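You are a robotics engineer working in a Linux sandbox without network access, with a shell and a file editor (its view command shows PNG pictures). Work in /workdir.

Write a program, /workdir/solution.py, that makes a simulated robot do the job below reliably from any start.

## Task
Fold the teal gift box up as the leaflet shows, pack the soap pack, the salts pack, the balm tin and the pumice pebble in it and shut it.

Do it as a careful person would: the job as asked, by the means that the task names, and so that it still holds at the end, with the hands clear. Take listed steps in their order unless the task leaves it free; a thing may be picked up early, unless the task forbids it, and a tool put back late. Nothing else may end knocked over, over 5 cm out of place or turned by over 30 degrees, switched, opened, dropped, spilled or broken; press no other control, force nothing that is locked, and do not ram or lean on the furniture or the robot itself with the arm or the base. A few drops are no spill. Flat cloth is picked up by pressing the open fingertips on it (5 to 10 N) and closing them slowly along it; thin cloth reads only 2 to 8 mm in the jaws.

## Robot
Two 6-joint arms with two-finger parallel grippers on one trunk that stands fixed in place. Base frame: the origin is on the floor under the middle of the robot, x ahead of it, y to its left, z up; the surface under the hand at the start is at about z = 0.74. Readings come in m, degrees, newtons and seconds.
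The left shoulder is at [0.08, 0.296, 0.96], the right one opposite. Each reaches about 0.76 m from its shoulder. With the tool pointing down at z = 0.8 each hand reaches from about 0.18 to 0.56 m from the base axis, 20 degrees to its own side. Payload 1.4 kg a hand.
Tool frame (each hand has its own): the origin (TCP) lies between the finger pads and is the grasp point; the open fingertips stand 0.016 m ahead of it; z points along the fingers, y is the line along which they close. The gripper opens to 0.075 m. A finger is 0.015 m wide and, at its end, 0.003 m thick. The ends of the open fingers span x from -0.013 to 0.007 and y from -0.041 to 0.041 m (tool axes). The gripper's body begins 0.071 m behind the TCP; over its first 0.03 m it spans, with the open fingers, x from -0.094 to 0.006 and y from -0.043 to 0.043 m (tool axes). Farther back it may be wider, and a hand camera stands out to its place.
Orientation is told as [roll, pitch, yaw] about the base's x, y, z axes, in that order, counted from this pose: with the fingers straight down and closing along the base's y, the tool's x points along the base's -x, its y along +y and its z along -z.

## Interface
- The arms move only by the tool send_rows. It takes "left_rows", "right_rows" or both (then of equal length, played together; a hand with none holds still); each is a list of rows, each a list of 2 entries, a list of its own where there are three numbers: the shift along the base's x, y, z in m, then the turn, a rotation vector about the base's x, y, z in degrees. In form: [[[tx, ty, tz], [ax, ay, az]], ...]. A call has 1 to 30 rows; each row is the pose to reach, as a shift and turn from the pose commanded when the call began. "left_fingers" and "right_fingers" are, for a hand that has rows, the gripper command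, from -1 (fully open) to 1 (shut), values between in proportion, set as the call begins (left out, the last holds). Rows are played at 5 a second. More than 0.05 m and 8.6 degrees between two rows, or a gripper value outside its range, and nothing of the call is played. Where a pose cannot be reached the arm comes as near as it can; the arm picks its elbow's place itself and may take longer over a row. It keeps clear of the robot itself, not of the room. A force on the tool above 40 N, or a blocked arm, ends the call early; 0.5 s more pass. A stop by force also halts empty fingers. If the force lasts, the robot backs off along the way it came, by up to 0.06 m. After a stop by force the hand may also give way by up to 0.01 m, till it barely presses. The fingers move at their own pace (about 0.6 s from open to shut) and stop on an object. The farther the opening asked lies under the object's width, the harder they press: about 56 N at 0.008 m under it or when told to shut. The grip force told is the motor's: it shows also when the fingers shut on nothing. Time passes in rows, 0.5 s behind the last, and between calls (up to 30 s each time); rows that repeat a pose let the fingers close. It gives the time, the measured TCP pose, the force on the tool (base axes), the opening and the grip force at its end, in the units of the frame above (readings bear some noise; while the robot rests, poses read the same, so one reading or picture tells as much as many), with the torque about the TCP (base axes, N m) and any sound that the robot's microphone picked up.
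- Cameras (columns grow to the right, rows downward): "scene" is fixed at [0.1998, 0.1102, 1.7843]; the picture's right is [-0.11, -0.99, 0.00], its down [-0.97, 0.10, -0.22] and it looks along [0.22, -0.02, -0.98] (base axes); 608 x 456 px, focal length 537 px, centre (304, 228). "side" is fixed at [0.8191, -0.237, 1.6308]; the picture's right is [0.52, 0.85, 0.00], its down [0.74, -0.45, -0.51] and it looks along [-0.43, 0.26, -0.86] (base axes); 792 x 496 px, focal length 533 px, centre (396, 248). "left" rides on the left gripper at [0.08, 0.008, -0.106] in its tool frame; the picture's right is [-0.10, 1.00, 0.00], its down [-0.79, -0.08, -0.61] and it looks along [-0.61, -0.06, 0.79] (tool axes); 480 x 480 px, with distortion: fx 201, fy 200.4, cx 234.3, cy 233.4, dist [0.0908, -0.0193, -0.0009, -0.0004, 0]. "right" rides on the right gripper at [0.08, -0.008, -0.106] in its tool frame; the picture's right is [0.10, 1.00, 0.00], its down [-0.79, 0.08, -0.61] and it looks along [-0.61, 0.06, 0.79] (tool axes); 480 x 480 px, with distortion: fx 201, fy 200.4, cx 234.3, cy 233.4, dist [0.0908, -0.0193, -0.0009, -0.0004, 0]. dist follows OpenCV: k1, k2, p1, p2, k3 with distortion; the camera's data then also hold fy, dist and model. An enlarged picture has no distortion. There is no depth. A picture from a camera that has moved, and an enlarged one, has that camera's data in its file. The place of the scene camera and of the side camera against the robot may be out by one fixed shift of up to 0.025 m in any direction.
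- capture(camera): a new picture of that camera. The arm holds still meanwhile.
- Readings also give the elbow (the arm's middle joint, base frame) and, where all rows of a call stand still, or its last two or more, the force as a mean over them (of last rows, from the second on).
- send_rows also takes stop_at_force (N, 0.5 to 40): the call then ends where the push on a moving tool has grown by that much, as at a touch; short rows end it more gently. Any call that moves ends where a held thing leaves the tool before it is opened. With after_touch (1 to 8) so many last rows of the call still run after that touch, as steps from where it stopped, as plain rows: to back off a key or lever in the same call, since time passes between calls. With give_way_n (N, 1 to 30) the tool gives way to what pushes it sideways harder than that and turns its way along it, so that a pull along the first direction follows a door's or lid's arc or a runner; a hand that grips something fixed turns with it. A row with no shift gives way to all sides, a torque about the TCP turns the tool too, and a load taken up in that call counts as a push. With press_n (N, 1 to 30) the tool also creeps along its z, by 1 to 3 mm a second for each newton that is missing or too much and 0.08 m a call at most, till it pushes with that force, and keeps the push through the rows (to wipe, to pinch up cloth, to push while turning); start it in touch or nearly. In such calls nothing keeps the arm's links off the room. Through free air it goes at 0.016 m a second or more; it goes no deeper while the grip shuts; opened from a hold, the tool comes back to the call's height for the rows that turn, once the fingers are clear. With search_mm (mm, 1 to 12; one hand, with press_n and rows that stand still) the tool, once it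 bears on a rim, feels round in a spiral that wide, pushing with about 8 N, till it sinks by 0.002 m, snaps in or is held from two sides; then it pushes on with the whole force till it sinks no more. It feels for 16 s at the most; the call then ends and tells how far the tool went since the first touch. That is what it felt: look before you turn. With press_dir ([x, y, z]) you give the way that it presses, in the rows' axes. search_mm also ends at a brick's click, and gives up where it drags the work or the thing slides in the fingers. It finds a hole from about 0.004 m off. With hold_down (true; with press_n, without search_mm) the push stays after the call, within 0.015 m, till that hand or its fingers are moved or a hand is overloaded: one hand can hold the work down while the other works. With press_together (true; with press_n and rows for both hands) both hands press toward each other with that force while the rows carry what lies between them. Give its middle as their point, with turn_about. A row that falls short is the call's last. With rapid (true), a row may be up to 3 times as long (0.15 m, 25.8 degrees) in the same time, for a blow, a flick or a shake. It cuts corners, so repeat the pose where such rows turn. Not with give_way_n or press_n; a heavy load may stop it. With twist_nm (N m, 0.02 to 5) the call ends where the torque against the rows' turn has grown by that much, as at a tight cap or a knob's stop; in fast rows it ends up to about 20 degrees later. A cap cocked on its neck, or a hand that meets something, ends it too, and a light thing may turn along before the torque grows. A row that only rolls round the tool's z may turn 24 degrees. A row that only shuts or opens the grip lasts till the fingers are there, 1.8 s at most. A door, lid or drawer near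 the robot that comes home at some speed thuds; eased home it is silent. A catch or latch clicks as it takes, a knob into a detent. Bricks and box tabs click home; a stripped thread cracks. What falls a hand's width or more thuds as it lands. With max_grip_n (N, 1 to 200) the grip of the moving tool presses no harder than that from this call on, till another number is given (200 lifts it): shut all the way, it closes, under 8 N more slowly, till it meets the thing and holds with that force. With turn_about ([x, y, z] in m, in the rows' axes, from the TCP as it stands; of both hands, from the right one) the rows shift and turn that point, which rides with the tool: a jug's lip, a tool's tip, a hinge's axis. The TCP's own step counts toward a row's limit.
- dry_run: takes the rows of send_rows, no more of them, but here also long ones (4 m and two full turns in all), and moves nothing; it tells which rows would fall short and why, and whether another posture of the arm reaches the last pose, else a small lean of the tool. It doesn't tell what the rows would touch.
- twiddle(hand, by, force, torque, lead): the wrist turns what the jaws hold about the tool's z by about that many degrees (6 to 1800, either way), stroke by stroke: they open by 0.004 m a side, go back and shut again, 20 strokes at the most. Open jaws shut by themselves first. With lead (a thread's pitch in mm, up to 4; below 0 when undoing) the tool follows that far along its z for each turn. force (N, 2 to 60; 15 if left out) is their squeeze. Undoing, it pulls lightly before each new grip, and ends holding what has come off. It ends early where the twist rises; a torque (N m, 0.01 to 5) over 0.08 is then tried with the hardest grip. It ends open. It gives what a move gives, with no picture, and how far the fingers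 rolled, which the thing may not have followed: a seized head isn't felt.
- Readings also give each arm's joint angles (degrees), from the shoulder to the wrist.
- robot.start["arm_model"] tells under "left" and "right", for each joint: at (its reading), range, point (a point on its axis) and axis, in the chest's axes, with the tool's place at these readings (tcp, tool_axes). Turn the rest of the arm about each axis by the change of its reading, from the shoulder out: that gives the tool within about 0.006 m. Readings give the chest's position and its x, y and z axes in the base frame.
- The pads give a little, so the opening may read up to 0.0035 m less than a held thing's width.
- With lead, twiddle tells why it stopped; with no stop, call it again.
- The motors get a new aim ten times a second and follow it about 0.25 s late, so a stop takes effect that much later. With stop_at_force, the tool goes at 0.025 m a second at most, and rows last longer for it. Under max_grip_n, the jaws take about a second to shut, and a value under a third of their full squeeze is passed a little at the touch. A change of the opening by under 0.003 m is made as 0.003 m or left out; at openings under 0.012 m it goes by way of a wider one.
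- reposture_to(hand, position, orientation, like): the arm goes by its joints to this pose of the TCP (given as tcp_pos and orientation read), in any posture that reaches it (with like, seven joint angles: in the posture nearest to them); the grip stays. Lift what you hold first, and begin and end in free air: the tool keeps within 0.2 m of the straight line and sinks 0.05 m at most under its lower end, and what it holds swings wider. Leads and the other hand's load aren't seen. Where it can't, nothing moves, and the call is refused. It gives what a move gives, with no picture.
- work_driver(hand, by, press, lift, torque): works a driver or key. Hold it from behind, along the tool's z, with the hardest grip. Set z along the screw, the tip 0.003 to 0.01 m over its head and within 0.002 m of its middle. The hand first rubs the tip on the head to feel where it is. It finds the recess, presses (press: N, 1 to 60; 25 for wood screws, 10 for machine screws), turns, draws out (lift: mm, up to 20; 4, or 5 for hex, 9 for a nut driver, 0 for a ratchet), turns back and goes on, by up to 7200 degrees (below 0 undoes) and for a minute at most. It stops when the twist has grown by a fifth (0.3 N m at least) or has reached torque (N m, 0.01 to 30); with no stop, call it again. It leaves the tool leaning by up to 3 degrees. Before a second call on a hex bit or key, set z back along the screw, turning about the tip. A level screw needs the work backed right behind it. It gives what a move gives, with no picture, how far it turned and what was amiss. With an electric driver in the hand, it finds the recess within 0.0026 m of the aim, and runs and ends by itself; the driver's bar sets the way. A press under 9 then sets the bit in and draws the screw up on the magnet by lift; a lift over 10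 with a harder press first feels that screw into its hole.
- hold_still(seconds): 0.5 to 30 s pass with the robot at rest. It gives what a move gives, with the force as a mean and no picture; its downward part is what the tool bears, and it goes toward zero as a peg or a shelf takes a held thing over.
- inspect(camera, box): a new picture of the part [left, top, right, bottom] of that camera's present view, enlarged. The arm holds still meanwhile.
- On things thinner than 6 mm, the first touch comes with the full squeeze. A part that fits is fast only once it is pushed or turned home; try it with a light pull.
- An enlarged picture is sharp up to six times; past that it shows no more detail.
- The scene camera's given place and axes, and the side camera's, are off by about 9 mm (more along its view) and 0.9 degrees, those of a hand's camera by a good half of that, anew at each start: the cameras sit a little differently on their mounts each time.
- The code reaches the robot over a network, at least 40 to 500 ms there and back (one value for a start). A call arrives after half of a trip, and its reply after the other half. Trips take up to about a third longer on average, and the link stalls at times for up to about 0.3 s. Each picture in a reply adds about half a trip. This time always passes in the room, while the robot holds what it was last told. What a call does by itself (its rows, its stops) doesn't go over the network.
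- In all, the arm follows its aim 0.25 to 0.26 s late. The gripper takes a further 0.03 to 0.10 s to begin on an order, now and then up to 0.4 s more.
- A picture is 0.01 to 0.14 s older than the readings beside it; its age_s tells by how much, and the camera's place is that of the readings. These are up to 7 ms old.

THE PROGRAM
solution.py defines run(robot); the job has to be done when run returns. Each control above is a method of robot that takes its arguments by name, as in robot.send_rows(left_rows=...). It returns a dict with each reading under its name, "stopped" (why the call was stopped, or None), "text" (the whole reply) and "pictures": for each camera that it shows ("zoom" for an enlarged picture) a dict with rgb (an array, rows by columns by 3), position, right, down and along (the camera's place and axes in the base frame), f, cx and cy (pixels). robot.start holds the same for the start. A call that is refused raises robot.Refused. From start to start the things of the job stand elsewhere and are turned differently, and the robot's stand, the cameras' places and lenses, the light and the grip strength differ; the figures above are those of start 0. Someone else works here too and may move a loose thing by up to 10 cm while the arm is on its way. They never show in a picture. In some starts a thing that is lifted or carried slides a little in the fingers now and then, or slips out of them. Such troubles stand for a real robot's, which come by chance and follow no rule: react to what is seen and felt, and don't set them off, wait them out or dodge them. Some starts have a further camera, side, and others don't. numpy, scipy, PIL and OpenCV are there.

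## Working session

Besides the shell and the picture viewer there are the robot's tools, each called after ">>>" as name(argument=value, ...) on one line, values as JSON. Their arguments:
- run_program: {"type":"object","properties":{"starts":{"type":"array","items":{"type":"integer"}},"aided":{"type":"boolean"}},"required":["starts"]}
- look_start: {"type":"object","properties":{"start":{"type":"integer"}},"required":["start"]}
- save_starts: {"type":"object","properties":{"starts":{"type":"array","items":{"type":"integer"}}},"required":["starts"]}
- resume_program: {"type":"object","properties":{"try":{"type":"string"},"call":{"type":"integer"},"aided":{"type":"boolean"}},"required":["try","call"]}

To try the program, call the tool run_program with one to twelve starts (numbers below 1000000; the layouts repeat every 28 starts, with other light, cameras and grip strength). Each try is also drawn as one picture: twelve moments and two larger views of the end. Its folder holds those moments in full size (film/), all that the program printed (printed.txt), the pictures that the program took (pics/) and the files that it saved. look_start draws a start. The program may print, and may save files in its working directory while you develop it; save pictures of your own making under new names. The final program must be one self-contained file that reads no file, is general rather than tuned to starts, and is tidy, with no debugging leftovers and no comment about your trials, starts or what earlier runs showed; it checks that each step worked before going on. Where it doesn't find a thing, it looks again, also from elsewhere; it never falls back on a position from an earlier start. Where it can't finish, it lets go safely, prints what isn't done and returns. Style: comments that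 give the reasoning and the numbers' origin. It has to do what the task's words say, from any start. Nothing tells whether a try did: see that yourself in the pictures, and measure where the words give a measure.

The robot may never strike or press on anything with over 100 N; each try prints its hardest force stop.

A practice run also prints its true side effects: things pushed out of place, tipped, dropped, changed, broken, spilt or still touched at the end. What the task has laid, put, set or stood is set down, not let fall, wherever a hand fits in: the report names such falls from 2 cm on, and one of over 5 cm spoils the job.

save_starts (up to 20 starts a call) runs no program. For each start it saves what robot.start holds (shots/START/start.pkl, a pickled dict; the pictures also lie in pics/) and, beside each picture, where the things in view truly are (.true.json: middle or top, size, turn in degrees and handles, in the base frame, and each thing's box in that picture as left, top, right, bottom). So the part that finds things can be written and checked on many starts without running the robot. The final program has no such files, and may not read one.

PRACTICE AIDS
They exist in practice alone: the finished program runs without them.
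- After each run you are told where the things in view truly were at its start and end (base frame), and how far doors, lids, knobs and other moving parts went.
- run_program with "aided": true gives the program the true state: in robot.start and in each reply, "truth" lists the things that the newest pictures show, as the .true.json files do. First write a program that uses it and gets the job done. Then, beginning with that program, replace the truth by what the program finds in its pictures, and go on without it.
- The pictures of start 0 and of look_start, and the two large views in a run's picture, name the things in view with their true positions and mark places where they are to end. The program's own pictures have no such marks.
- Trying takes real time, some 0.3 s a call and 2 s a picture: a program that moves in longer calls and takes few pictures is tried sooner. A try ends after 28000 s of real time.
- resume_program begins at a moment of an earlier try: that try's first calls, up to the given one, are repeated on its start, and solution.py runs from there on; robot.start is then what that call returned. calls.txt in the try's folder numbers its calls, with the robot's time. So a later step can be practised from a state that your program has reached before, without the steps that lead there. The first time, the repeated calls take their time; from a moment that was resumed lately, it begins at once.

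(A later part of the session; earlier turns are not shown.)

```bash
cd /workdir && wc -l src/*.py dev/*.py
```

```text
   302 src/p1.py
   501 src/p2.py
   784 src/p3.py
    11 dev/a1.py
     7 dev/a2.py
    16 dev/a3.py
    32 dev/a4.py
    19 dev/a5.py
    11 dev/a6.py
    11 dev/a7.py
    20 dev/a8.py
    23 dev/a9.py
    22 dev/body.py
    24 dev/c1.py
    24 dev/c2.py
    25 dev/c3.py
    17 dev/c4.py
    15 dev/c5.py
    69 dev/dbg.py
    23 dev/e1.py
    16 dev/e2.py
    20 dev/e3.py
    33 dev/e4.py
    27 dev/e5.py
    22 dev/e6.py
    17 dev/e7.py
    11 dev/e8.py
     5 dev/e9.py
    43 dev/f.py
    35 dev/flat.py
    10 dev/g1.py
    16 dev/g2.py
    10 dev/g3.py
    11 dev/i1.py
    18 dev/i2.py
    22 dev/i3.py
     9 dev/i4.py
    35 dev/kin.py
    60 dev/lib0.py
   101 dev/lib1.py
    31 dev/lib2.py
    23 dev/m1.py
    10 dev/m2.py
    16 dev/m3.py
    15 dev/m4.py
    16 dev/m5.py
    21 dev/m6.py
     7 dev/main.py
     5 dev/o.py
    11 dev/off.py
    20 dev/r1.py
    12 dev/st.py
    10 dev/t1.py
    20 dev/t2.py
    40 dev/things.py
     5 dev/tr.py
    27 dev/v1.py
    18 dev/v2.py
  2784 total
```

```bash
cd /workdir && cat src/p1.py
```

```text
"""Fold the teal gift box, pack the four things in it and shut it.

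Units are mm, degrees and newtons (torques in N m); they are changed only where the robot is spoken to.
The box frame lies on the table under the middle of the box's floor: X points to the side that is farther
from the robot, Y to the front wall, Z up.
"""
import itertools
from collections import namedtuple

import cv2
import numpy as np
from scipy.optimize import least_squares
from scipy.spatial.transform import Rotation

TABLE = 740.0
CARD = 3.0  # thickness of the blank
OPEN = 75.0  # widest opening of the jaws
TIP = np.array([0, 0, 16.0])  # poses here are those of the fingertips, which stand this far ahead of the TCP
EX, EY, EZ = np.eye(3)
DOWN = np.diag([-1.0, 1, -1])  # tool axes at roll = pitch = yaw = 0


class GiveUp(Exception):
    """The job can't be carried on."""


# ---------------------------------------------------------------------------------------------- geometry

def vec(*values):
    return np.array(values, float)


def sin(angle):
    return np.sin(np.radians(angle))


def cos(angle):
    return np.cos(np.radians(angle))


def atan2(y, x):
    return np.degrees(np.arctan2(y, x))


def norm(v):
    return np.linalg.norm(v, axis=-1)


def unit(v):
    return v / (norm(v)[..., None] + 1e-12)


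def cross(a, b):
    return a[..., [1, 2, 0]] * b[..., [2, 0, 1]] - a[..., [2, 0, 1]] * b[..., [1, 2, 0]]


def heading(angle):
    return vec(cos(angle), sin(angle), 0)


def turn(rotvec):
    return cv2.Rodrigues(np.radians(rotvec))[0]


def turn_of(matrix):
    return Rotation.from_matrix(matrix).as_rotvec(degrees=True)


def tool_axes(z, x):
    """Orientation with the fingers along z and the camera's side towards x."""
    z = unit(z)
    x = unit(x - z * (z @ x))
    return np.column_stack([x, cross(z, x), z])


# A waypoint: fingertips, tool axes, force and torque to exert, and speed as a part of the longest row.
Pose = namedtuple("Pose", "p R load pace", defaults=(np.zeros(6), 0.7))


# -------------------------------------------------------------------------------------------------- arms

def ball_row(a, b, radii, count):
    return np.column_stack([np.linspace(a, b, count), np.linspace(*np.broadcast_to(radii, 2), count)])


def gap(a, b):
    """Least distance between two sets of balls (rows of x, y, z, radius)."""
    return (norm(a[:, None, :3] - b[None, :, :3]) - a[:, None, 3] - b[None, :, 3]).min()


# The hand as balls in tool axes, measured in pictures of it: motor, camera stalk, camera and slide rail.
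PALM = np.vstack([ball_row([-44, 0, -190], [-44, 0, -115], 33, 4), ball_row([-20, 0, -140], [65, 0, -135], 8, 6),
                  [[86, 0, -133, 25]]] + [ball_row([x, -34, -92], [x, 34, -92], 13, 4) for x in (-6, -44, -82)])
# A finger is a triangular plate with a flat pad at y = 0; its edge on the camera's side is straight.
FINGER = np.vstack([ball_row([2, 1, -3], [1, 4, -26], (3, 5), 5), ball_row([-4, 1, -3], [-19, 4, -26], (3, 5), 5),
                    ball_row([-1, 6, -34], [-8, 15, -70], (7, 15), 4),
                    ball_row([-22, 6, -34], [-42, 15, -70], (7, 15), 4), [[-75, 15, -77, 13]]])

HAND_ABOVE_TIPS = np.vstack([PALM, FINGER, FINGER])[:, 2] < -50


def hand_balls(pose, width):
    finger = FINGER + [0, width / 2, 0, 0]
    balls = np.vstack([PALM, finger, finger * [1, -1, 1, 1]])
    balls[:, :3] = balls[:, :3] @ pose.R.T + pose.p
    return balls


class Arm:
    """Kinematics and state of one arm. Joints: swing, shoulder, elbow, wrist pitch, wrist lean, roll."""

    # Sizes and ranges from robot.start["arm_model"]. The elbow is kept from stretching fully, where the
    # robot's own solver could flip it.
    UPPER, FORE, LINK, CRANK = 264.0, 252.3, 74.0, 13.76
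    WRIST = vec(-44, 0, -182.3)
    LOW, HIGH = vec(-145, -87, 20, -87, -80, -117), vec(145, 117, 174, 87, 80, 117)
    # The joints act as springs (N m per radian) and stick within a band of their aim (degrees).
    STIFFNESS = vec(80, 80, 80, 10, 10, 10)
    STICKING = vec(0.42, 1.5, 0.8, 1.0, 0.85, 0.8)
    DROOP = vec(0, 0.2, 0.1, 0, 0, 0)
    # The robot keeps these balls round palm and camera off its body; dry_run tells where it begins to refuse.
    GUARD = np.array([[-41.0, 0, -75, 85], [85, 0, -127, 32]])

    def __init__(self, name, reply):
        self.name = name
        self.side = 1 if name == "left" else -1
        self.mount = vec(*reply["chest position"]) * 1000 + vec(60, 300 * self.side, 0)
        # True joint angles less the read ones, and what the arm's flexing adds; both kept up by the hand camera.
        self.offset, self.shift = np.zeros(6), np.zeros(3)
        self.read(reply)
        self.restart()

    def read(self, reply):
        axes = Rotation.from_euler("xyz", reply[self.name + "_orientation"], degrees=True).as_matrix() @ DOWN
        self.joints = self.solve(Pose(vec(*reply[self.name + "_tcp_pos"]) * 1000 + self.shift + axes @ TIP, axes))
        self.width = reply[self.name + "_gripper_width"] * 1000

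    def restart(self):
        """Take the measured pose as the commanded one, as the robot does with both arms after a stop."""
        self.command = self.aim = self.joints
        self.sense = np.zeros(6)
        self.load = np.zeros(6)

    def trim(self):
        """At rest in free air, whatever the arm misses its aim by is an error in the reckoned command."""
        if self.slack(self.aim) > 3 and self.aim[2] > 35:  # not where the robot may have fallen short of the command
            self.command, self.aim = self.command + self.joints - self.aim, self.joints

    @property
    def base(self):
        return self.mount + self.shift

    @property
    def pose(self):
        return self.chain(self.joints + self.offset)[0]

    @property
    def goal(self):
        return self.chain(self.aim + self.offset)[0]._replace(load=self.load)

    def chain(self, q):
        """The tool's pose, and each joint's axis with a point on it."""
        out, across = heading(q[0]), heading(q[0] + 90)
        points = [self.base, self.base + 20 * out]
        for length, pitch in ((self.UPPER, q[1]), (self.FORE, q[1] + q[2] - self.CRANK), (self.LINK, q[1:4].sum())):
            along = out * sin(pitch) + EZ * cos(pitch)
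            points.append(points[-1] + length * along)
        x = cross(across, along)
        z = along * cos(q[4]) + across * sin(q[4])
        axes = tool_axes(z, x * cos(q[5]) + cross(z, x) * sin(q[5]))
        pose = Pose(points[-1] - axes @ self.WRIST, axes)
        return pose, np.array([EZ, across, across, across, -x, z]), np.array(points + points[-1:])

    def solve(self, pose):
        """Joint angles for a pose; out of reach, the elbow's angle falls below its range."""
        wrist = pose.p + pose.R @ self.WRIST - self.base
        swing = atan2(wrist[1], wrist[0])
        out, z = heading(swing), pose.R[:, 2]
        pitch = atan2(z @ out, z[2]) % 360
        u = vec(wrist @ out - 20, wrist[2]) - self.LINK * vec(sin(pitch), cos(pitch))
        c = (u @ u - self.UPPER ** 2 - self.FORE ** 2) / (2 * self.UPPER * self.FORE)
        bend = np.degrees(np.arccos(np.clip(c, -1, cos(4))))
        shoulder = atan2(*u) - atan2(self.FORE * sin(bend), self.UPPER + self.FORE * cos(bend))
        x = out * cos(pitch) - EZ * sin(pitch)
        return vec(swing, shoulder, bend + self.CRANK, pitch - shoulder - bend - self.CRANK,
                   np.degrees(np.arcsin(z @ heading(swing + 90))), atan2(cross(x, pose.R[:, 0]) @ z, x @ pose.R[:, 0]))

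    def slack(self, q):
        return min((q - self.LOW).min(), (self.HIGH - q).min())

    def balls(self, q, width):
        """Upper arm (the first five), forearm, wrist and hand."""
        pose, axes, points = self.chain(q)
        fore, back = turn(axes[1] * self.CRANK) @ unit(points[3] - points[2]), axes[4]
        return np.vstack([ball_row(points[1], points[2], 42, 5), ball_row(points[3] - 245 * fore, points[3], 37, 7),
                          ball_row(points[3] + 30 * back, points[4] + 40 * back, 32, 3),
                          [[*(points[4] + 70 * back), 38]], hand_balls(pose, width)])

    def present_balls(self):
        return self.balls(self.joints + self.offset, self.width)

    def clearance(self, q, width, obstacles=None):
        """Room left to the crossbar that carries the arms, and to some balls."""
        balls, pose = self.balls(q, width), self.chain(q)[0]
        guarded = np.vstack([balls[5:], np.column_stack([self.GUARD[:, :3] @ pose.R.T + pose.p, self.GUARD[:, 3]])])
        outside = np.maximum(np.abs(guarded[:, :3] - self.shift - [0, 0, 855]) - [150, 420, 38], 0)
        room = (norm(outside) - guarded[:, 3]).min()
        return room if obstacles is None else min(room, gap(balls, obstacles) - 5)

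    def comfort(self, poses, width=OPEN, obstacles=None):
        """Degrees of joint travel or mm of room, whichever is less, to spare over some poses."""
        qs = [self.solve(pose) for pose in poses]
        spare = min(self.slack(q - self.offset) for q in qs)
        if spare < 0:
            return spare
        return min(spare, *(self.clearance(q - self.offset + self.wound(q, pose.load), width, obstacles) - 10
                            for q, pose in zip(qs, poses)))

    def wound(self, q, load):
        """How far the joints' springs must be wound up for the tool to exert a load."""
        pose, axes, points = self.chain(q)
        return np.degrees((cross(axes, pose.p - points) @ load[:3] / 1000 + axes @ load[3:]) / self.STIFFNESS)

    def order(self, q, load):
        """The joint command that brings the true joints to q and makes the tool exert the load there."""
        aim = q - self.offset
        self.sense = np.clip(self.sense + (aim - self.aim) / 0.2, -1, 1)  # friction turns over within 0.4 degrees
        self.aim, self.load = aim, load
        command = aim + self.STICKING * self.sense - self.DROOP + self.wound(q, load)
        return np.clip(command, self.LOW - [0, 0, 3, 0, 0, 0], self.HIGH)


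class Motion:
    """Turns waypoints into rows."""

    ROW_MM, ROW_DEGREES = 46.0, 8.2  # a little under the limits of send_rows
    ROW_NEWTONS = 10.0

    def __init__(self, robot):
        self.robot = robot
        self.left, self.right = self.arms = [Arm(name, robot.start) for name in ("left", "right")]
        self.told = ""

    def other(self, arm):
        return self.right if arm is self.left else self.left

    def rows_between(self, a, b):
        return max(norm(b.p - a.p) / self.ROW_MM, norm(turn_of(b.R @ a.R.T)) / self.ROW_DEGREES,
                   norm(b.load - a.load) / self.ROW_NEWTONS)

    def move(self, paths, **options):
        """Straight lines through each arm's waypoints, the arms in step. False if the call was cut short."""
        last = {arm: arm.goal for arm in paths}
        tracks = {arm: [] for arm in paths}
        for i in range(max(map(len, paths.values()))):
            goals = {arm: path[min(i, len(path) - 1)] for arm, path in paths.items()}
            count = int(max(self.rows_between(last[arm], b) / b.pace for arm, b in goals.items())) + 1
            for arm, b in goals.items():
                a = last[arm]
                swing = turn_of(b.R @ a.R.T)
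                for part in np.arange(1, count + 1) / count:
                    q = arm.solve(Pose(a.p + (b.p - a.p) * part, turn(swing * part) @ a.R))
                    tracks[arm].append((q, a.load + (b.load - a.load) * part))
            last = goals
        return self.play(tracks, **options)

    def play(self, tracks, width=None, squeeze=200, wait=0):
        """Run through lists of (true joint angles, load). The jaws start for the width as the call begins."""
        commands = {arm: [arm.command] for arm in tracks}
        for i in range(max(map(len, tracks.values())) + wait):
            orders = {arm: arm.order(*track[min(i, len(track) - 1)]) for arm, track in tracks.items()}
            count = 1 + int(max(self.rows_between(arm.chain(commands[arm][-1])[0], arm.chain(q)[0])
                                for arm, q in orders.items()))
            for arm, q in orders.items():
                commands[arm] += list(np.linspace(commands[arm][-1], q, count + 1)[1:])
        self.told = ""
        for first in range(1, max(map(len, commands.values())), 30):
            call = {}
            for arm, qs in commands.items():
                a = arm.chain(arm.command)[0]
                poses = [arm.chain(q)[0] for q in qs[first:first + 30]]
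                call[arm.name + "_rows"] = [[((b.p - a.p - (b.R - a.R) @ TIP) / 1000).tolist(),
                                             turn_of(b.R @ a.R.T).tolist()] for b in poses]
                if width is not None and first == 1:
                    call[arm.name + "_fingers"] = float(np.clip(1 - 2 * width / OPEN, -1, 1))
                    call["max_grip_n"] = squeeze
            reply = self.robot.send_rows(**call)
            self.told += reply["text"]
            cut = False
            for arm in self.arms:
                arm.read(reply)
                if arm in tracks:
                    arm.command = commands[arm][first:first + 30][-1]
                if reply["stopped"] or arm.name + " hand out of reach" in reply["text"]:
                    arm.restart()
                    cut = True
            if cut:
                return False
        track_log(tracks)  #D
        return True
```

```bash
cd /workdir && sed -n 1,420p src/p3.py
```

```text
# ----------------------------------------------------------------------------------------------- the job

# Where the things go in the box, clear of the lid's wings and flap and with room for the fingers between the rows.
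SPOTS = {"soap pack": (43, 36), "pumice pebble": (-43, 36), "salts pack": (43, -36), "balm tin": (-43, -36)}
GENTLE = 12.0  # a squeeze that carries ten times a thing's weight and spares the cartons


def shapes(name, angles):
    return [{name: angle} for angle in angles]


def raised(pose, by, pace=0.7):
    return Pose(pose.p + EZ * by, pose.R, pace=pace)


def pressing(pose, newtons):
    return pose._replace(load=vec(0, 0, -newtons, 0, 0, 0))


class Flap:
    """One hand's poses at a flap, in the plane across its crease.

    The jaws straddle the flap: the inner fingertip is on the box's side of the crease, the outer pad at the free
    edge. `rock` leans the hand towards the box; `lean` tilts it along the crease, which only helps the reach.
    """

    INSIDE = 20.0  # where the inner tip comes down; closing draws it about 8 mm towards the crease
    STEEP = 24.0  # from this angle on, the closing jaws turn a flap upright

    def __init__(self, box, name, arm, along, facing, lean):
        self.box, self.name, self.arm, self.lean = box, name, arm, lean * facing
        panel = PANELS[name]
        self.out = panel.out
        self.crease = panel.crease + panel.axis * along
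        self.length = panel.length
        self.wide = panel.length + self.INSIDE + 7  # the opening with which the jaws come down
        self.facing = panel.axis * facing
        self.dip, self.last = 0.0, 40.0  # how far the hand may rock either way
        self.steep = self.STEEP
        self.level = -5.5  # the rock at which both fingertips bear, one on the card and one on the table

    @property
    def angle(self):
        return self.box[self.name]

    def ray(self, angle):
        return self.out * cos(angle) + EZ * sin(angle)

    def axes(self, rock):
        return turn(self.ray(rock) * self.lean) @ tool_axes(self.ray(rock - 90), self.facing)

    def straddle(self, rock, width, press=0.0, inside=0.0, above=0.0, pace=0.7):
        """The inner tip `inside` the crease, pressing."""
        tip = self.crease - self.out * inside + EZ * (above + CARD / 2)
        jaw, corner = self.ray(rock) * width, self.ray(rock + 90) * 5 * abs(sin(self.lean))
        return self.box.pose(tip + jaw / 2 + corner, self.axes(rock), -EZ * press, tip, pace=pace)

    def inner_tip(self):
        pose = self.arm.pose
        across = pose.R[:, 1] @ self.box.axes
        return self.box.from_base(pose.p) - across * np.sign(across @ self.out) * self.arm.width / 2

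    def by_faces(self, angle, press=0.0, torque=0.0, pace=0.7, box=None):
        """The flap at this angle, with its outer 22 mm between the pads."""
        box = (box or self.box).copy({self.name: angle})
        pose = box.on(self.name, self.crease + self.out * (self.length - 22), self.axes(-90))
        return pose._replace(load=np.r_[-EZ * press, box.axes @ cross(self.out, EZ) * torque], pace=pace)


class Job:
    HOME = vec(405, 50, -6)  # the box's x, y and yaw at which the arms reach all its parts best

    def __init__(self, robot):
        self.motion = Motion(robot)
        self.left, self.right = self.arms = self.motion.arms
        self.sight = Sight(robot, self.arms)
        self.box = self.sight.box
        self.edge, self.back = None, None  # x of the table's near edge, and of the end of the free space
        self.things = {}  # the last sighting of each thing that is still on the table

    # ------------------------------------------------------------------------------------ getting about

    def go(self, arm, *poses, **options):
        return self.motion.move({arm: poses}, **options)

    def dwell(self):
        """A crease that is held folded for a while keeps 58 % of its angle, instead of 52 %."""
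        self.motion.robot.hold_still(seconds=18)

    def rest_pose(self, arm):
        return Pose(vec(270, 480 * arm.side, 940), turn(EZ * 40 * arm.side) @ DOWN)

    def route(self, arm, goal, width):
        """Joint angles that lead up, across and down to a pose, by the lowest way that is clear."""
        start = arm.goal
        others, card = self.motion.other(arm).present_balls(), self.box.balls()
        rest = arm.solve(self.rest_pose(arm))

        def column(pose, height):
            """Straight up from a pose, drawing in towards the shoulder where the arm is too short for that."""
            qs = []
            for z in np.linspace(pose.p[2], max(pose.p[2], height), 2 + int(max(height - pose.p[2], 0) / 40)):
                q = arm.solve(Pose(vec(*pose.p[:2], z), pose.R))
                qs.append(np.clip(q, arm.LOW + arm.offset, arm.HIGH + arm.offset))
            return qs if pose.p[2] < height else qs[:1]

        def across(a, b):
            rows = self.motion.rows_between(arm.chain(a)[0], arm.chain(b)[0])
            return list(np.linspace(a, b, 2 + int(max(rows / 0.8, np.abs(b - a).max() / 7))))[1:]

        best = None
        for detour, height in itertools.product((False, True), (75, 120, 180, 260)):
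            up, down = column(start, TABLE + height), column(goal, TABLE + height)[::-1]
            middle = across(up[-1], rest) + across(rest, down[0]) if detour else across(up[-1], down[0])
            room = 99
            for q in middle[:-1]:
                balls = arm.balls(q, width)
                room = min(room, arm.clearance(q, width, others) + 8, gap(balls, card),
                           (balls[:, 2] - balls[:, 3]).min() - TABLE - THING_HEIGHT)
            if best is None or room > best[0] + 3:
                best = room, up[1:] + middle + down[1:]
            if room > 15:
                break
        note("route %s %.0f" % (arm.name, best[0]), best[0] < 10)  #D
        return best[1]

    def travel(self, arm, goal, width=OPEN):
        for _ in range(3):
            # The last 9 mm go slowly, so that the arm doesn't swing past its aim.
            qs = self.route(arm, raised(goal, 9), max(width or 0, arm.width))
            qs += [arm.solve(raised(goal, above)) for above in (5, 2, 0)]
            if self.motion.play({arm: [(q, np.zeros(6)) for q in qs]}, width, wait=1):
                return
        raise GiveUp(f"the {arm.name} arm does not get to where it is needed")

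    def release(self, arm):
        """Stop pressing and let go of the card, in that order: a hand that opened under load would hit the table."""
        if arm.load.any():
            self.go(arm, raised(arm.goal, 0), raised(arm.goal, 3, 0.1))
        if 1 < arm.width < 14:
            self.go(arm, raised(arm.pose, 0), width=30, wait=1)

    def park(self, *arms):
        for arm in arms:
            if norm(arm.goal.p - self.rest_pose(arm).p) > 40:
                self.release(arm)
                self.travel(arm, self.rest_pose(arm), None)

    def stand_clear(self):
        for arm in self.arms:
            self.release(arm)
        self.park(*sorted(self.arms, key=lambda arm: -arm.pose.p[2]))

    def obstacles(self, box, but=()):
        """The things on the table and the raised panels, but for those that hang on some creases, as balls."""
        balls = [box.balls([name for name in PANELS if not set(lineage(name)) & set(but)])]
        for name in set(self.things) - set(but):
            thing = self.things[name]
            grid = np.array(list(itertools.product((-1, 0, 1), (-1, 1), (0,)))) * (vec(*THINGS[name], 0) / 2 - 10)
            balls.append(np.column_stack([grid @ turn(EZ * thing.yaw).T + thing.place + EZ * 9, np.full(6, 13)]))
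        return np.vstack(balls)

    def room(self, arm, pose, width, obstacles, others=None):
        """What is to spare in a pose: joint travel, and room to the robot, the table and the obstacles."""
        spare = arm.comfort([pose], width, others)
        if spare < 0:
            return spare
        hand = hand_balls(pose, width)
        return min(spare, (hand[:, 2] - hand[:, 3])[HAND_ABOVE_TIPS].min() - TABLE - 5, gap(hand, obstacles) - 2)

    # ------------------------------------------------------------------------------------------ looking

    def look(self, arm, slid=0.3, moved=()):
        """Look at the box with a hand's camera and the scene camera. If it isn't as expected, look again with
        the arms out of the way, and give False: the hands are then no longer where they were."""
        views = [self.sight.take("scene", self.box.outlines())] + ([self.sight.take(arm.name)] if arm else [])
        good = self.sight.update(views, slid, moved)
        keep(views, self)  #D
        if not good:
            note("LOST %.2f" % self.sight.matched)  #D
            self.stand_clear()
            self.sight.search(self.sight.take("scene"), np.arange(-60, 61, 6))
            others = [shapes(name, range(0, 125, 5)) for name in CREASES if self.box[name] > 10]
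            views = [self.sight.take("scene", self.box.outlines())]
            if not self.sight.update(views, 30, [*moved, *others]):
                keep(views, self)  #D
                raise GiveUp("the box is not seen in the shape it should have")
        return good

    def approach(self, arm, aim, width=OPEN):
        """Bring a hand to the pose that `aim` works out from the box's place, and measure that place from there."""
        for _ in range(3):
            before = self.box.origin
            self.travel(arm, aim(), width)
            if self.look(arm, 2) and norm(self.box.origin - before) < 12:
                arm.trim()
                return
        raise GiveUp("the box is not seen from the hand")

    def survey(self):
        """Find the things on the table in enlarged pictures of its two halves."""
        self.stand_clear()
        self.things = {}
        for side in (1, -1):
            middle, reach = vec(480, side * 350), vec(290, 330)
            corners = [vec(*middle + reach * signs, TABLE) for signs in itertools.product((-1, 1), repeat=2)]
            for name, thing in find_things(self.sight.take("scene", np.array(corners)), middle, reach, 2).items():
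                if thing.misfit <= self.things.get(name, thing).misfit:
                    self.things[name] = thing
        seen(self.things)  #D

    def find_blank(self):
        self.stand_clear()
        self.box.numbers[:2] = 450, 0
        for _ in range(3):
            scene = self.sight.take("scene")
            self.sight.search(scene, np.arange(-180, 180, 6))
            if self.sight.update([scene], 30):
                break
        else:
            raise GiveUp("the flat blank is not in view")
        for x, y, z, yaw in ((400, 240, 940, 0), (330, 170, 930, -75), (400, 290, 880, -95)):
            self.motion.move({arm: [Pose(vec(x, y * arm.side, z), turn(EZ * yaw * arm.side) @ DOWN, pace=0.9)]
                              for arm in self.arms}, width=OPEN)
            for arm in self.arms:
                view = self.sight.take(arm.name)
                self.sight.find_mount(view)
                self.sight.update([view])
        self.sight.place(scene)
        self.edge = self.sight.table_edge(scene) or 150.0
        self.back = self.box.origin[0] + 215  # the leaflet stands behind the blank, just clear of its corners
        note("edge %s B%s" % (self.edge, berr()))  #D

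    # ----------------------------------------------------------------------------------- moving the box

    def way_to(self, place):
        return [self.box.copy(place=each) for each in np.linspace(self.box.numbers[:3], place, 4)]

    def places(self):
        """Places to work at, the best first: near home, and reached without shoving a thing."""
        def cost(place):
            shove = 0
            for box in self.way_to(place)[1:]:
                hull = cv2.convexHull(box.outlines()[:, :2].astype(np.float32))
                for name, thing in self.things.items():
                    shove = max(shove, cv2.pointPolygonTest(hull, thing.place[:2].tolist(), True) + THINGS[name][0] / 2)
            return norm((place - self.HOME) * (1, 0.4, 1.5)) + 2 * shove + 50 * max(hull[..., 0].max() - self.back, 0)

        grid = itertools.product(range(378, 480, 14), range(-20, 160, 35), (-20, -13, -6, 0, 7))
        return sorted((place for place in grid if place[0] > self.edge + 65), key=cost)

    def suit(self, plan, good, what):
        """Get a plan whose merit is good, carrying the box to where there is one. `plan` gives (merit, plan)."""
        def merit(place):  # the box won't end exactly there
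            return min(plan(self.box.copy(place=place + vec(4, 5, -1) * error))[0] for error in (-1, 0, 1))

        for lowest in (good, good - 4, good - 10):
            worth, best = plan(self.box)
            if worth >= lowest:
                return best
            merits = {}
            for place in self.places()[:100]:
                merits[place] = merit(place)
                if merits[place] >= good:
                    break
            self.carry(max(merits, key=merits.get))
        raise GiveUp(f"no arm can work at the {what}")

    def carry(self, place):
        """Slide the box by its lid flap, which lies within the right arm's reach wherever the blank is."""
        flap = self.plan_flap("lid flap", self.box, self.way_to(place))[1]
        if flap is None:
            raise GiveUp("the box is out of reach")
        self.park(self.motion.other(flap.arm))
        self.seize(flap)
        aim = self.box.numbers[:3].copy()
        for _ in range(3):
            miss = place - self.box.numbers[:3]
            if (np.abs(miss) < (4, 10, 2)).all():
                break
            self.go(flap.arm, *[flap.by_faces(90, pace=0.35, box=self.box.copy(place=aim + miss * part))
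                                for part in (0.25, 0.5, 0.75, 1)], wait=1)
            aim += miss  # the soft arm trails under the box's friction
            self.box.numbers[:3] = place
            there = self.look(None, 10, [shapes("lid flap", range(70, 110, 4))])
            note("carried %s to %s B%s" % (self.box.numbers[:3], np.round(place), berr()))  #D
            if not there:
                return
        self.let_go(flap)

    # -------------------------------------------------------------------------------------------- flaps

    def stances(self, name, box):
        """The hand may lean well towards its camera; the other way, the fingers' sloping edges would meet the card."""
        spots = {"side": (0, -50, 50), "wing": (-20, 20), "wall": (0, -22, 22), "flap": (0, -40, 40)}[name[-4:]]
        choices = itertools.product(self.arms, spots, (1, -1), (0, 12, -12, 24, 36))
        return [Flap(box, name, *choice) for choice in choices]

    def plan_flap(self, name, box, way=()):
        """The arm and stance that can rock farthest at a flap, leaning along the crease no more than needed.

        The hand must also be able to hold the flap with the box at each place along a way.
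        """
        obstacles = self.obstacles(box, [name])
        plans = []
        for flap in self.stances(name, box):
            arm = flap.arm

            def free(rock):
                width = flap.wide if rock < 0 else flap.length
                extreme = flap.by_faces(90 + rock) if rock > 0 else flap.straddle(rock, width, 0, 12, 10)
                return min(self.room(arm, flap.straddle(rock, width, 20, flap.INSIDE * (rock < 0)), width, obstacles),
                           arm.comfort([extreme])) > 2

            # The outer fingertip has to come down either on the table or, with the flap's edge, well beyond it.
            inland = box.to_base(flap.crease + flap.out * flap.length)[0] - self.edge
            room = min(self.room(arm, flap.straddle(0, flap.wide, 0, flap.INSIDE, above), flap.wide,
                                 obstacles) for above in (0, 35))
            if room < 2 or -9 < inland < 16 or inland < 8 - flap.length or not free(-3):
                continue
            if way and arm.comfort([raised(flap.by_faces(90, box=each), up) for each in way for up in (0, 45)]) < 3:
                continue
            flap.last = max(itertools.takewhile(free, (20, 30, 40, 45, 50, 55, 60)), default=0)
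            if inland < 0:  # the outer finger can dip below the table's top
                flap.dip = min(itertools.takewhile(free, (-10, -15, -20)), default=0)
            extras = flap.last - flap.dip - abs(flap.lean) + min(room, 15)
            plans.append((min(flap.last, 40) + 0.3 * extras, flap))
        return max(plans, key=lambda plan: plan[0], default=(0, None))

    def plan_fold(self, name, box, most):
        """The stance in which a hand that holds a flap by its faces can turn it farthest."""
        plans, obstacles = [], self.obstacles(box, [name])
        for flap in self.stances(name, box):
            def free(rock):
                return self.room(flap.arm, flap.by_faces(90 + rock, rock / 5), CARD, obstacles) > 1

            if min(self.room(flap.arm, flap.straddle(0, OPEN, 0, 20, up), OPEN, obstacles) for up in (0, 55)) > 1:
                flap.last = max(itertools.takewhile(free, np.linspace(0, most - 90, 13)[[0, 4, 7, 9, 10, 11, 12]]), default=0)
                plans.append((90 + flap.last - 0.05 * abs(flap.lean), flap))
        return max(plans, key=lambda plan: plan[0], default=(0, None))

    def bite(self, flap, press):
        """Pin the card beside a flap's crease with the inner tip, and close the outer pad on the flap's edge.

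        A flat edge is only caught with the outer tip on the table. So the hand lands a little on that tip, and
        slowly rocks off it under a light squeeze, which draws it up to the edge just before it lifts.
        Gives the rock at which the hand then stands and the height at which it reads, or None if it has no hold.
        """
        arm = flap.arm
        first = flap.dip or min(flap.level + flap.angle / 2, 0)
        span = flap.length * cos(flap.angle - first)
        start = flap.straddle(first, flap.wide, press, flap.INSIDE)
        if not self.go(arm, raised(start, 10), raised(start, 0, 0.15), start, width=flap.wide):
            return None
        landed = flap.inner_tip()
        sunk = np.clip(landed[2] - CARD, -8, 4)
        tip(flap, "down")  #D
        rocks = np.full(6, first) if flap.dip or flap.angle > 10 else np.linspace(first, first + 6, 14)
        if not self.go(arm, *[flap.straddle(rock, span + 18, press, 18) for rock in rocks], width=span + 2, squeeze=5):
            return None
        slid = (flap.inner_tip() - landed) @ flap.out
        tip(flap, "pinch %.1f slid %.0f" % (first, slid))  #D
        if not flap.dip and flap.angle < 4:  # a tip that stays put while the jaws close bears all the weight
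            flap.level += np.interp(slid, (2, 5, 9, 13), (-1.2, 0, 0, 1.2))
        return (rocks[-1], sunk) if arm.width > span + 3 else None

    def stroke(self, flap, press):
        """Bend a flap up from the table: the hand rocks about its inner tip and takes the edge along by friction.

        The squeeze is the most that the inner tip's friction holds: if that tip slides, the edge is shaken off.
        """
        arm, hold = flap.arm, self.bite(flap, press)
        if hold:
            first, sunk = hold
            span = flap.length * cos(flap.angle - first)
            # Past 15 degrees the crease has given and the inner tip slides into it. Only an edge that lies well up
            # the pad stays on through that, so a flap that is still flat gets a short stroke first.
            short = flap.angle - flap.dip < 4 and flap.name != "inner wall"  # which has two creases to bend
            swing = 22 if short else min(min(flap.last, 55) - first, 80 - flap.angle)
            self.go(arm, *[flap.straddle(first + rock, span + inside, press, inside, sunk)
                           for rock in [0, 0, *np.linspace(0, swing, 1 + int(swing / 4.5))]
                           for inside in [np.interp(rock, (15, 30), (15, 3))]], width=span - 12, squeeze=0.6 * press)
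            tip(flap, "rock")  #D
        if arm.load.any():  # unload before opening, or the hand would drop onto the table
            self.go(arm, pressing(arm.goal, 3))
        self.go(arm, raised(arm.goal, 0), width=flap.wide, wait=1)
        self.go(arm, raised(arm.goal, 20))

    def hover(self, flap):
        self.approach(flap.arm, lambda: flap.straddle(0, flap.wide, 0, 12, max(35, flap.length * sin(flap.angle) + 12)))

    def pry(self, flap):
        """Stroke a flap till it stands steeply enough for the jaws, which would only jam a flatter one."""
        note("flap %s %s c%s f%s lean %d %d..%d" % (flap.name, flap.arm.name, flap.crease[:2], flap.facing[:2], flap.lean, flap.dip, flap.last))  #D
        self.hover(flap)
        for attempt in range(8):
            if flap.angle >= flap.steep:
                return
            soft = flap.angle > 10  # a crease that has given once
            self.stroke(flap, 12 if soft else (15 if flap.dip else 20) + 2 * (attempt % 3))
            if not self.look(flap.arm, 5, [shapes(flap.name, range(0, 72, 3))]):
                self.hover(flap)
        raise GiveUp(f"the {flap.name} does not come up from the table")

    def start_flap(self, name):
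        if self.box[name] < Flap.STEEP:
            flap = self.suit(lambda box: self.plan_flap(name, box), 51, name)
            self.park(self.motion.other(flap.arm))
            self.pry(flap)

    def seize(self, flap):
        """Get a flap upright between the pads. They close lightly at first and rise, which draws its edge up."""
        arm = flap.arm
        for _ in range(3):
            self.pry(flap)
            inside = (OPEN - flap.length * cos(flap.angle)) / 2
            self.go(arm, flap.straddle(0, OPEN, inside=inside, above=flap.length + 10),
                    flap.straddle(0, OPEN, inside=inside, above=15),
                    flap.straddle(0, OPEN, inside=inside, above=2, pace=0.2), width=OPEN)
```

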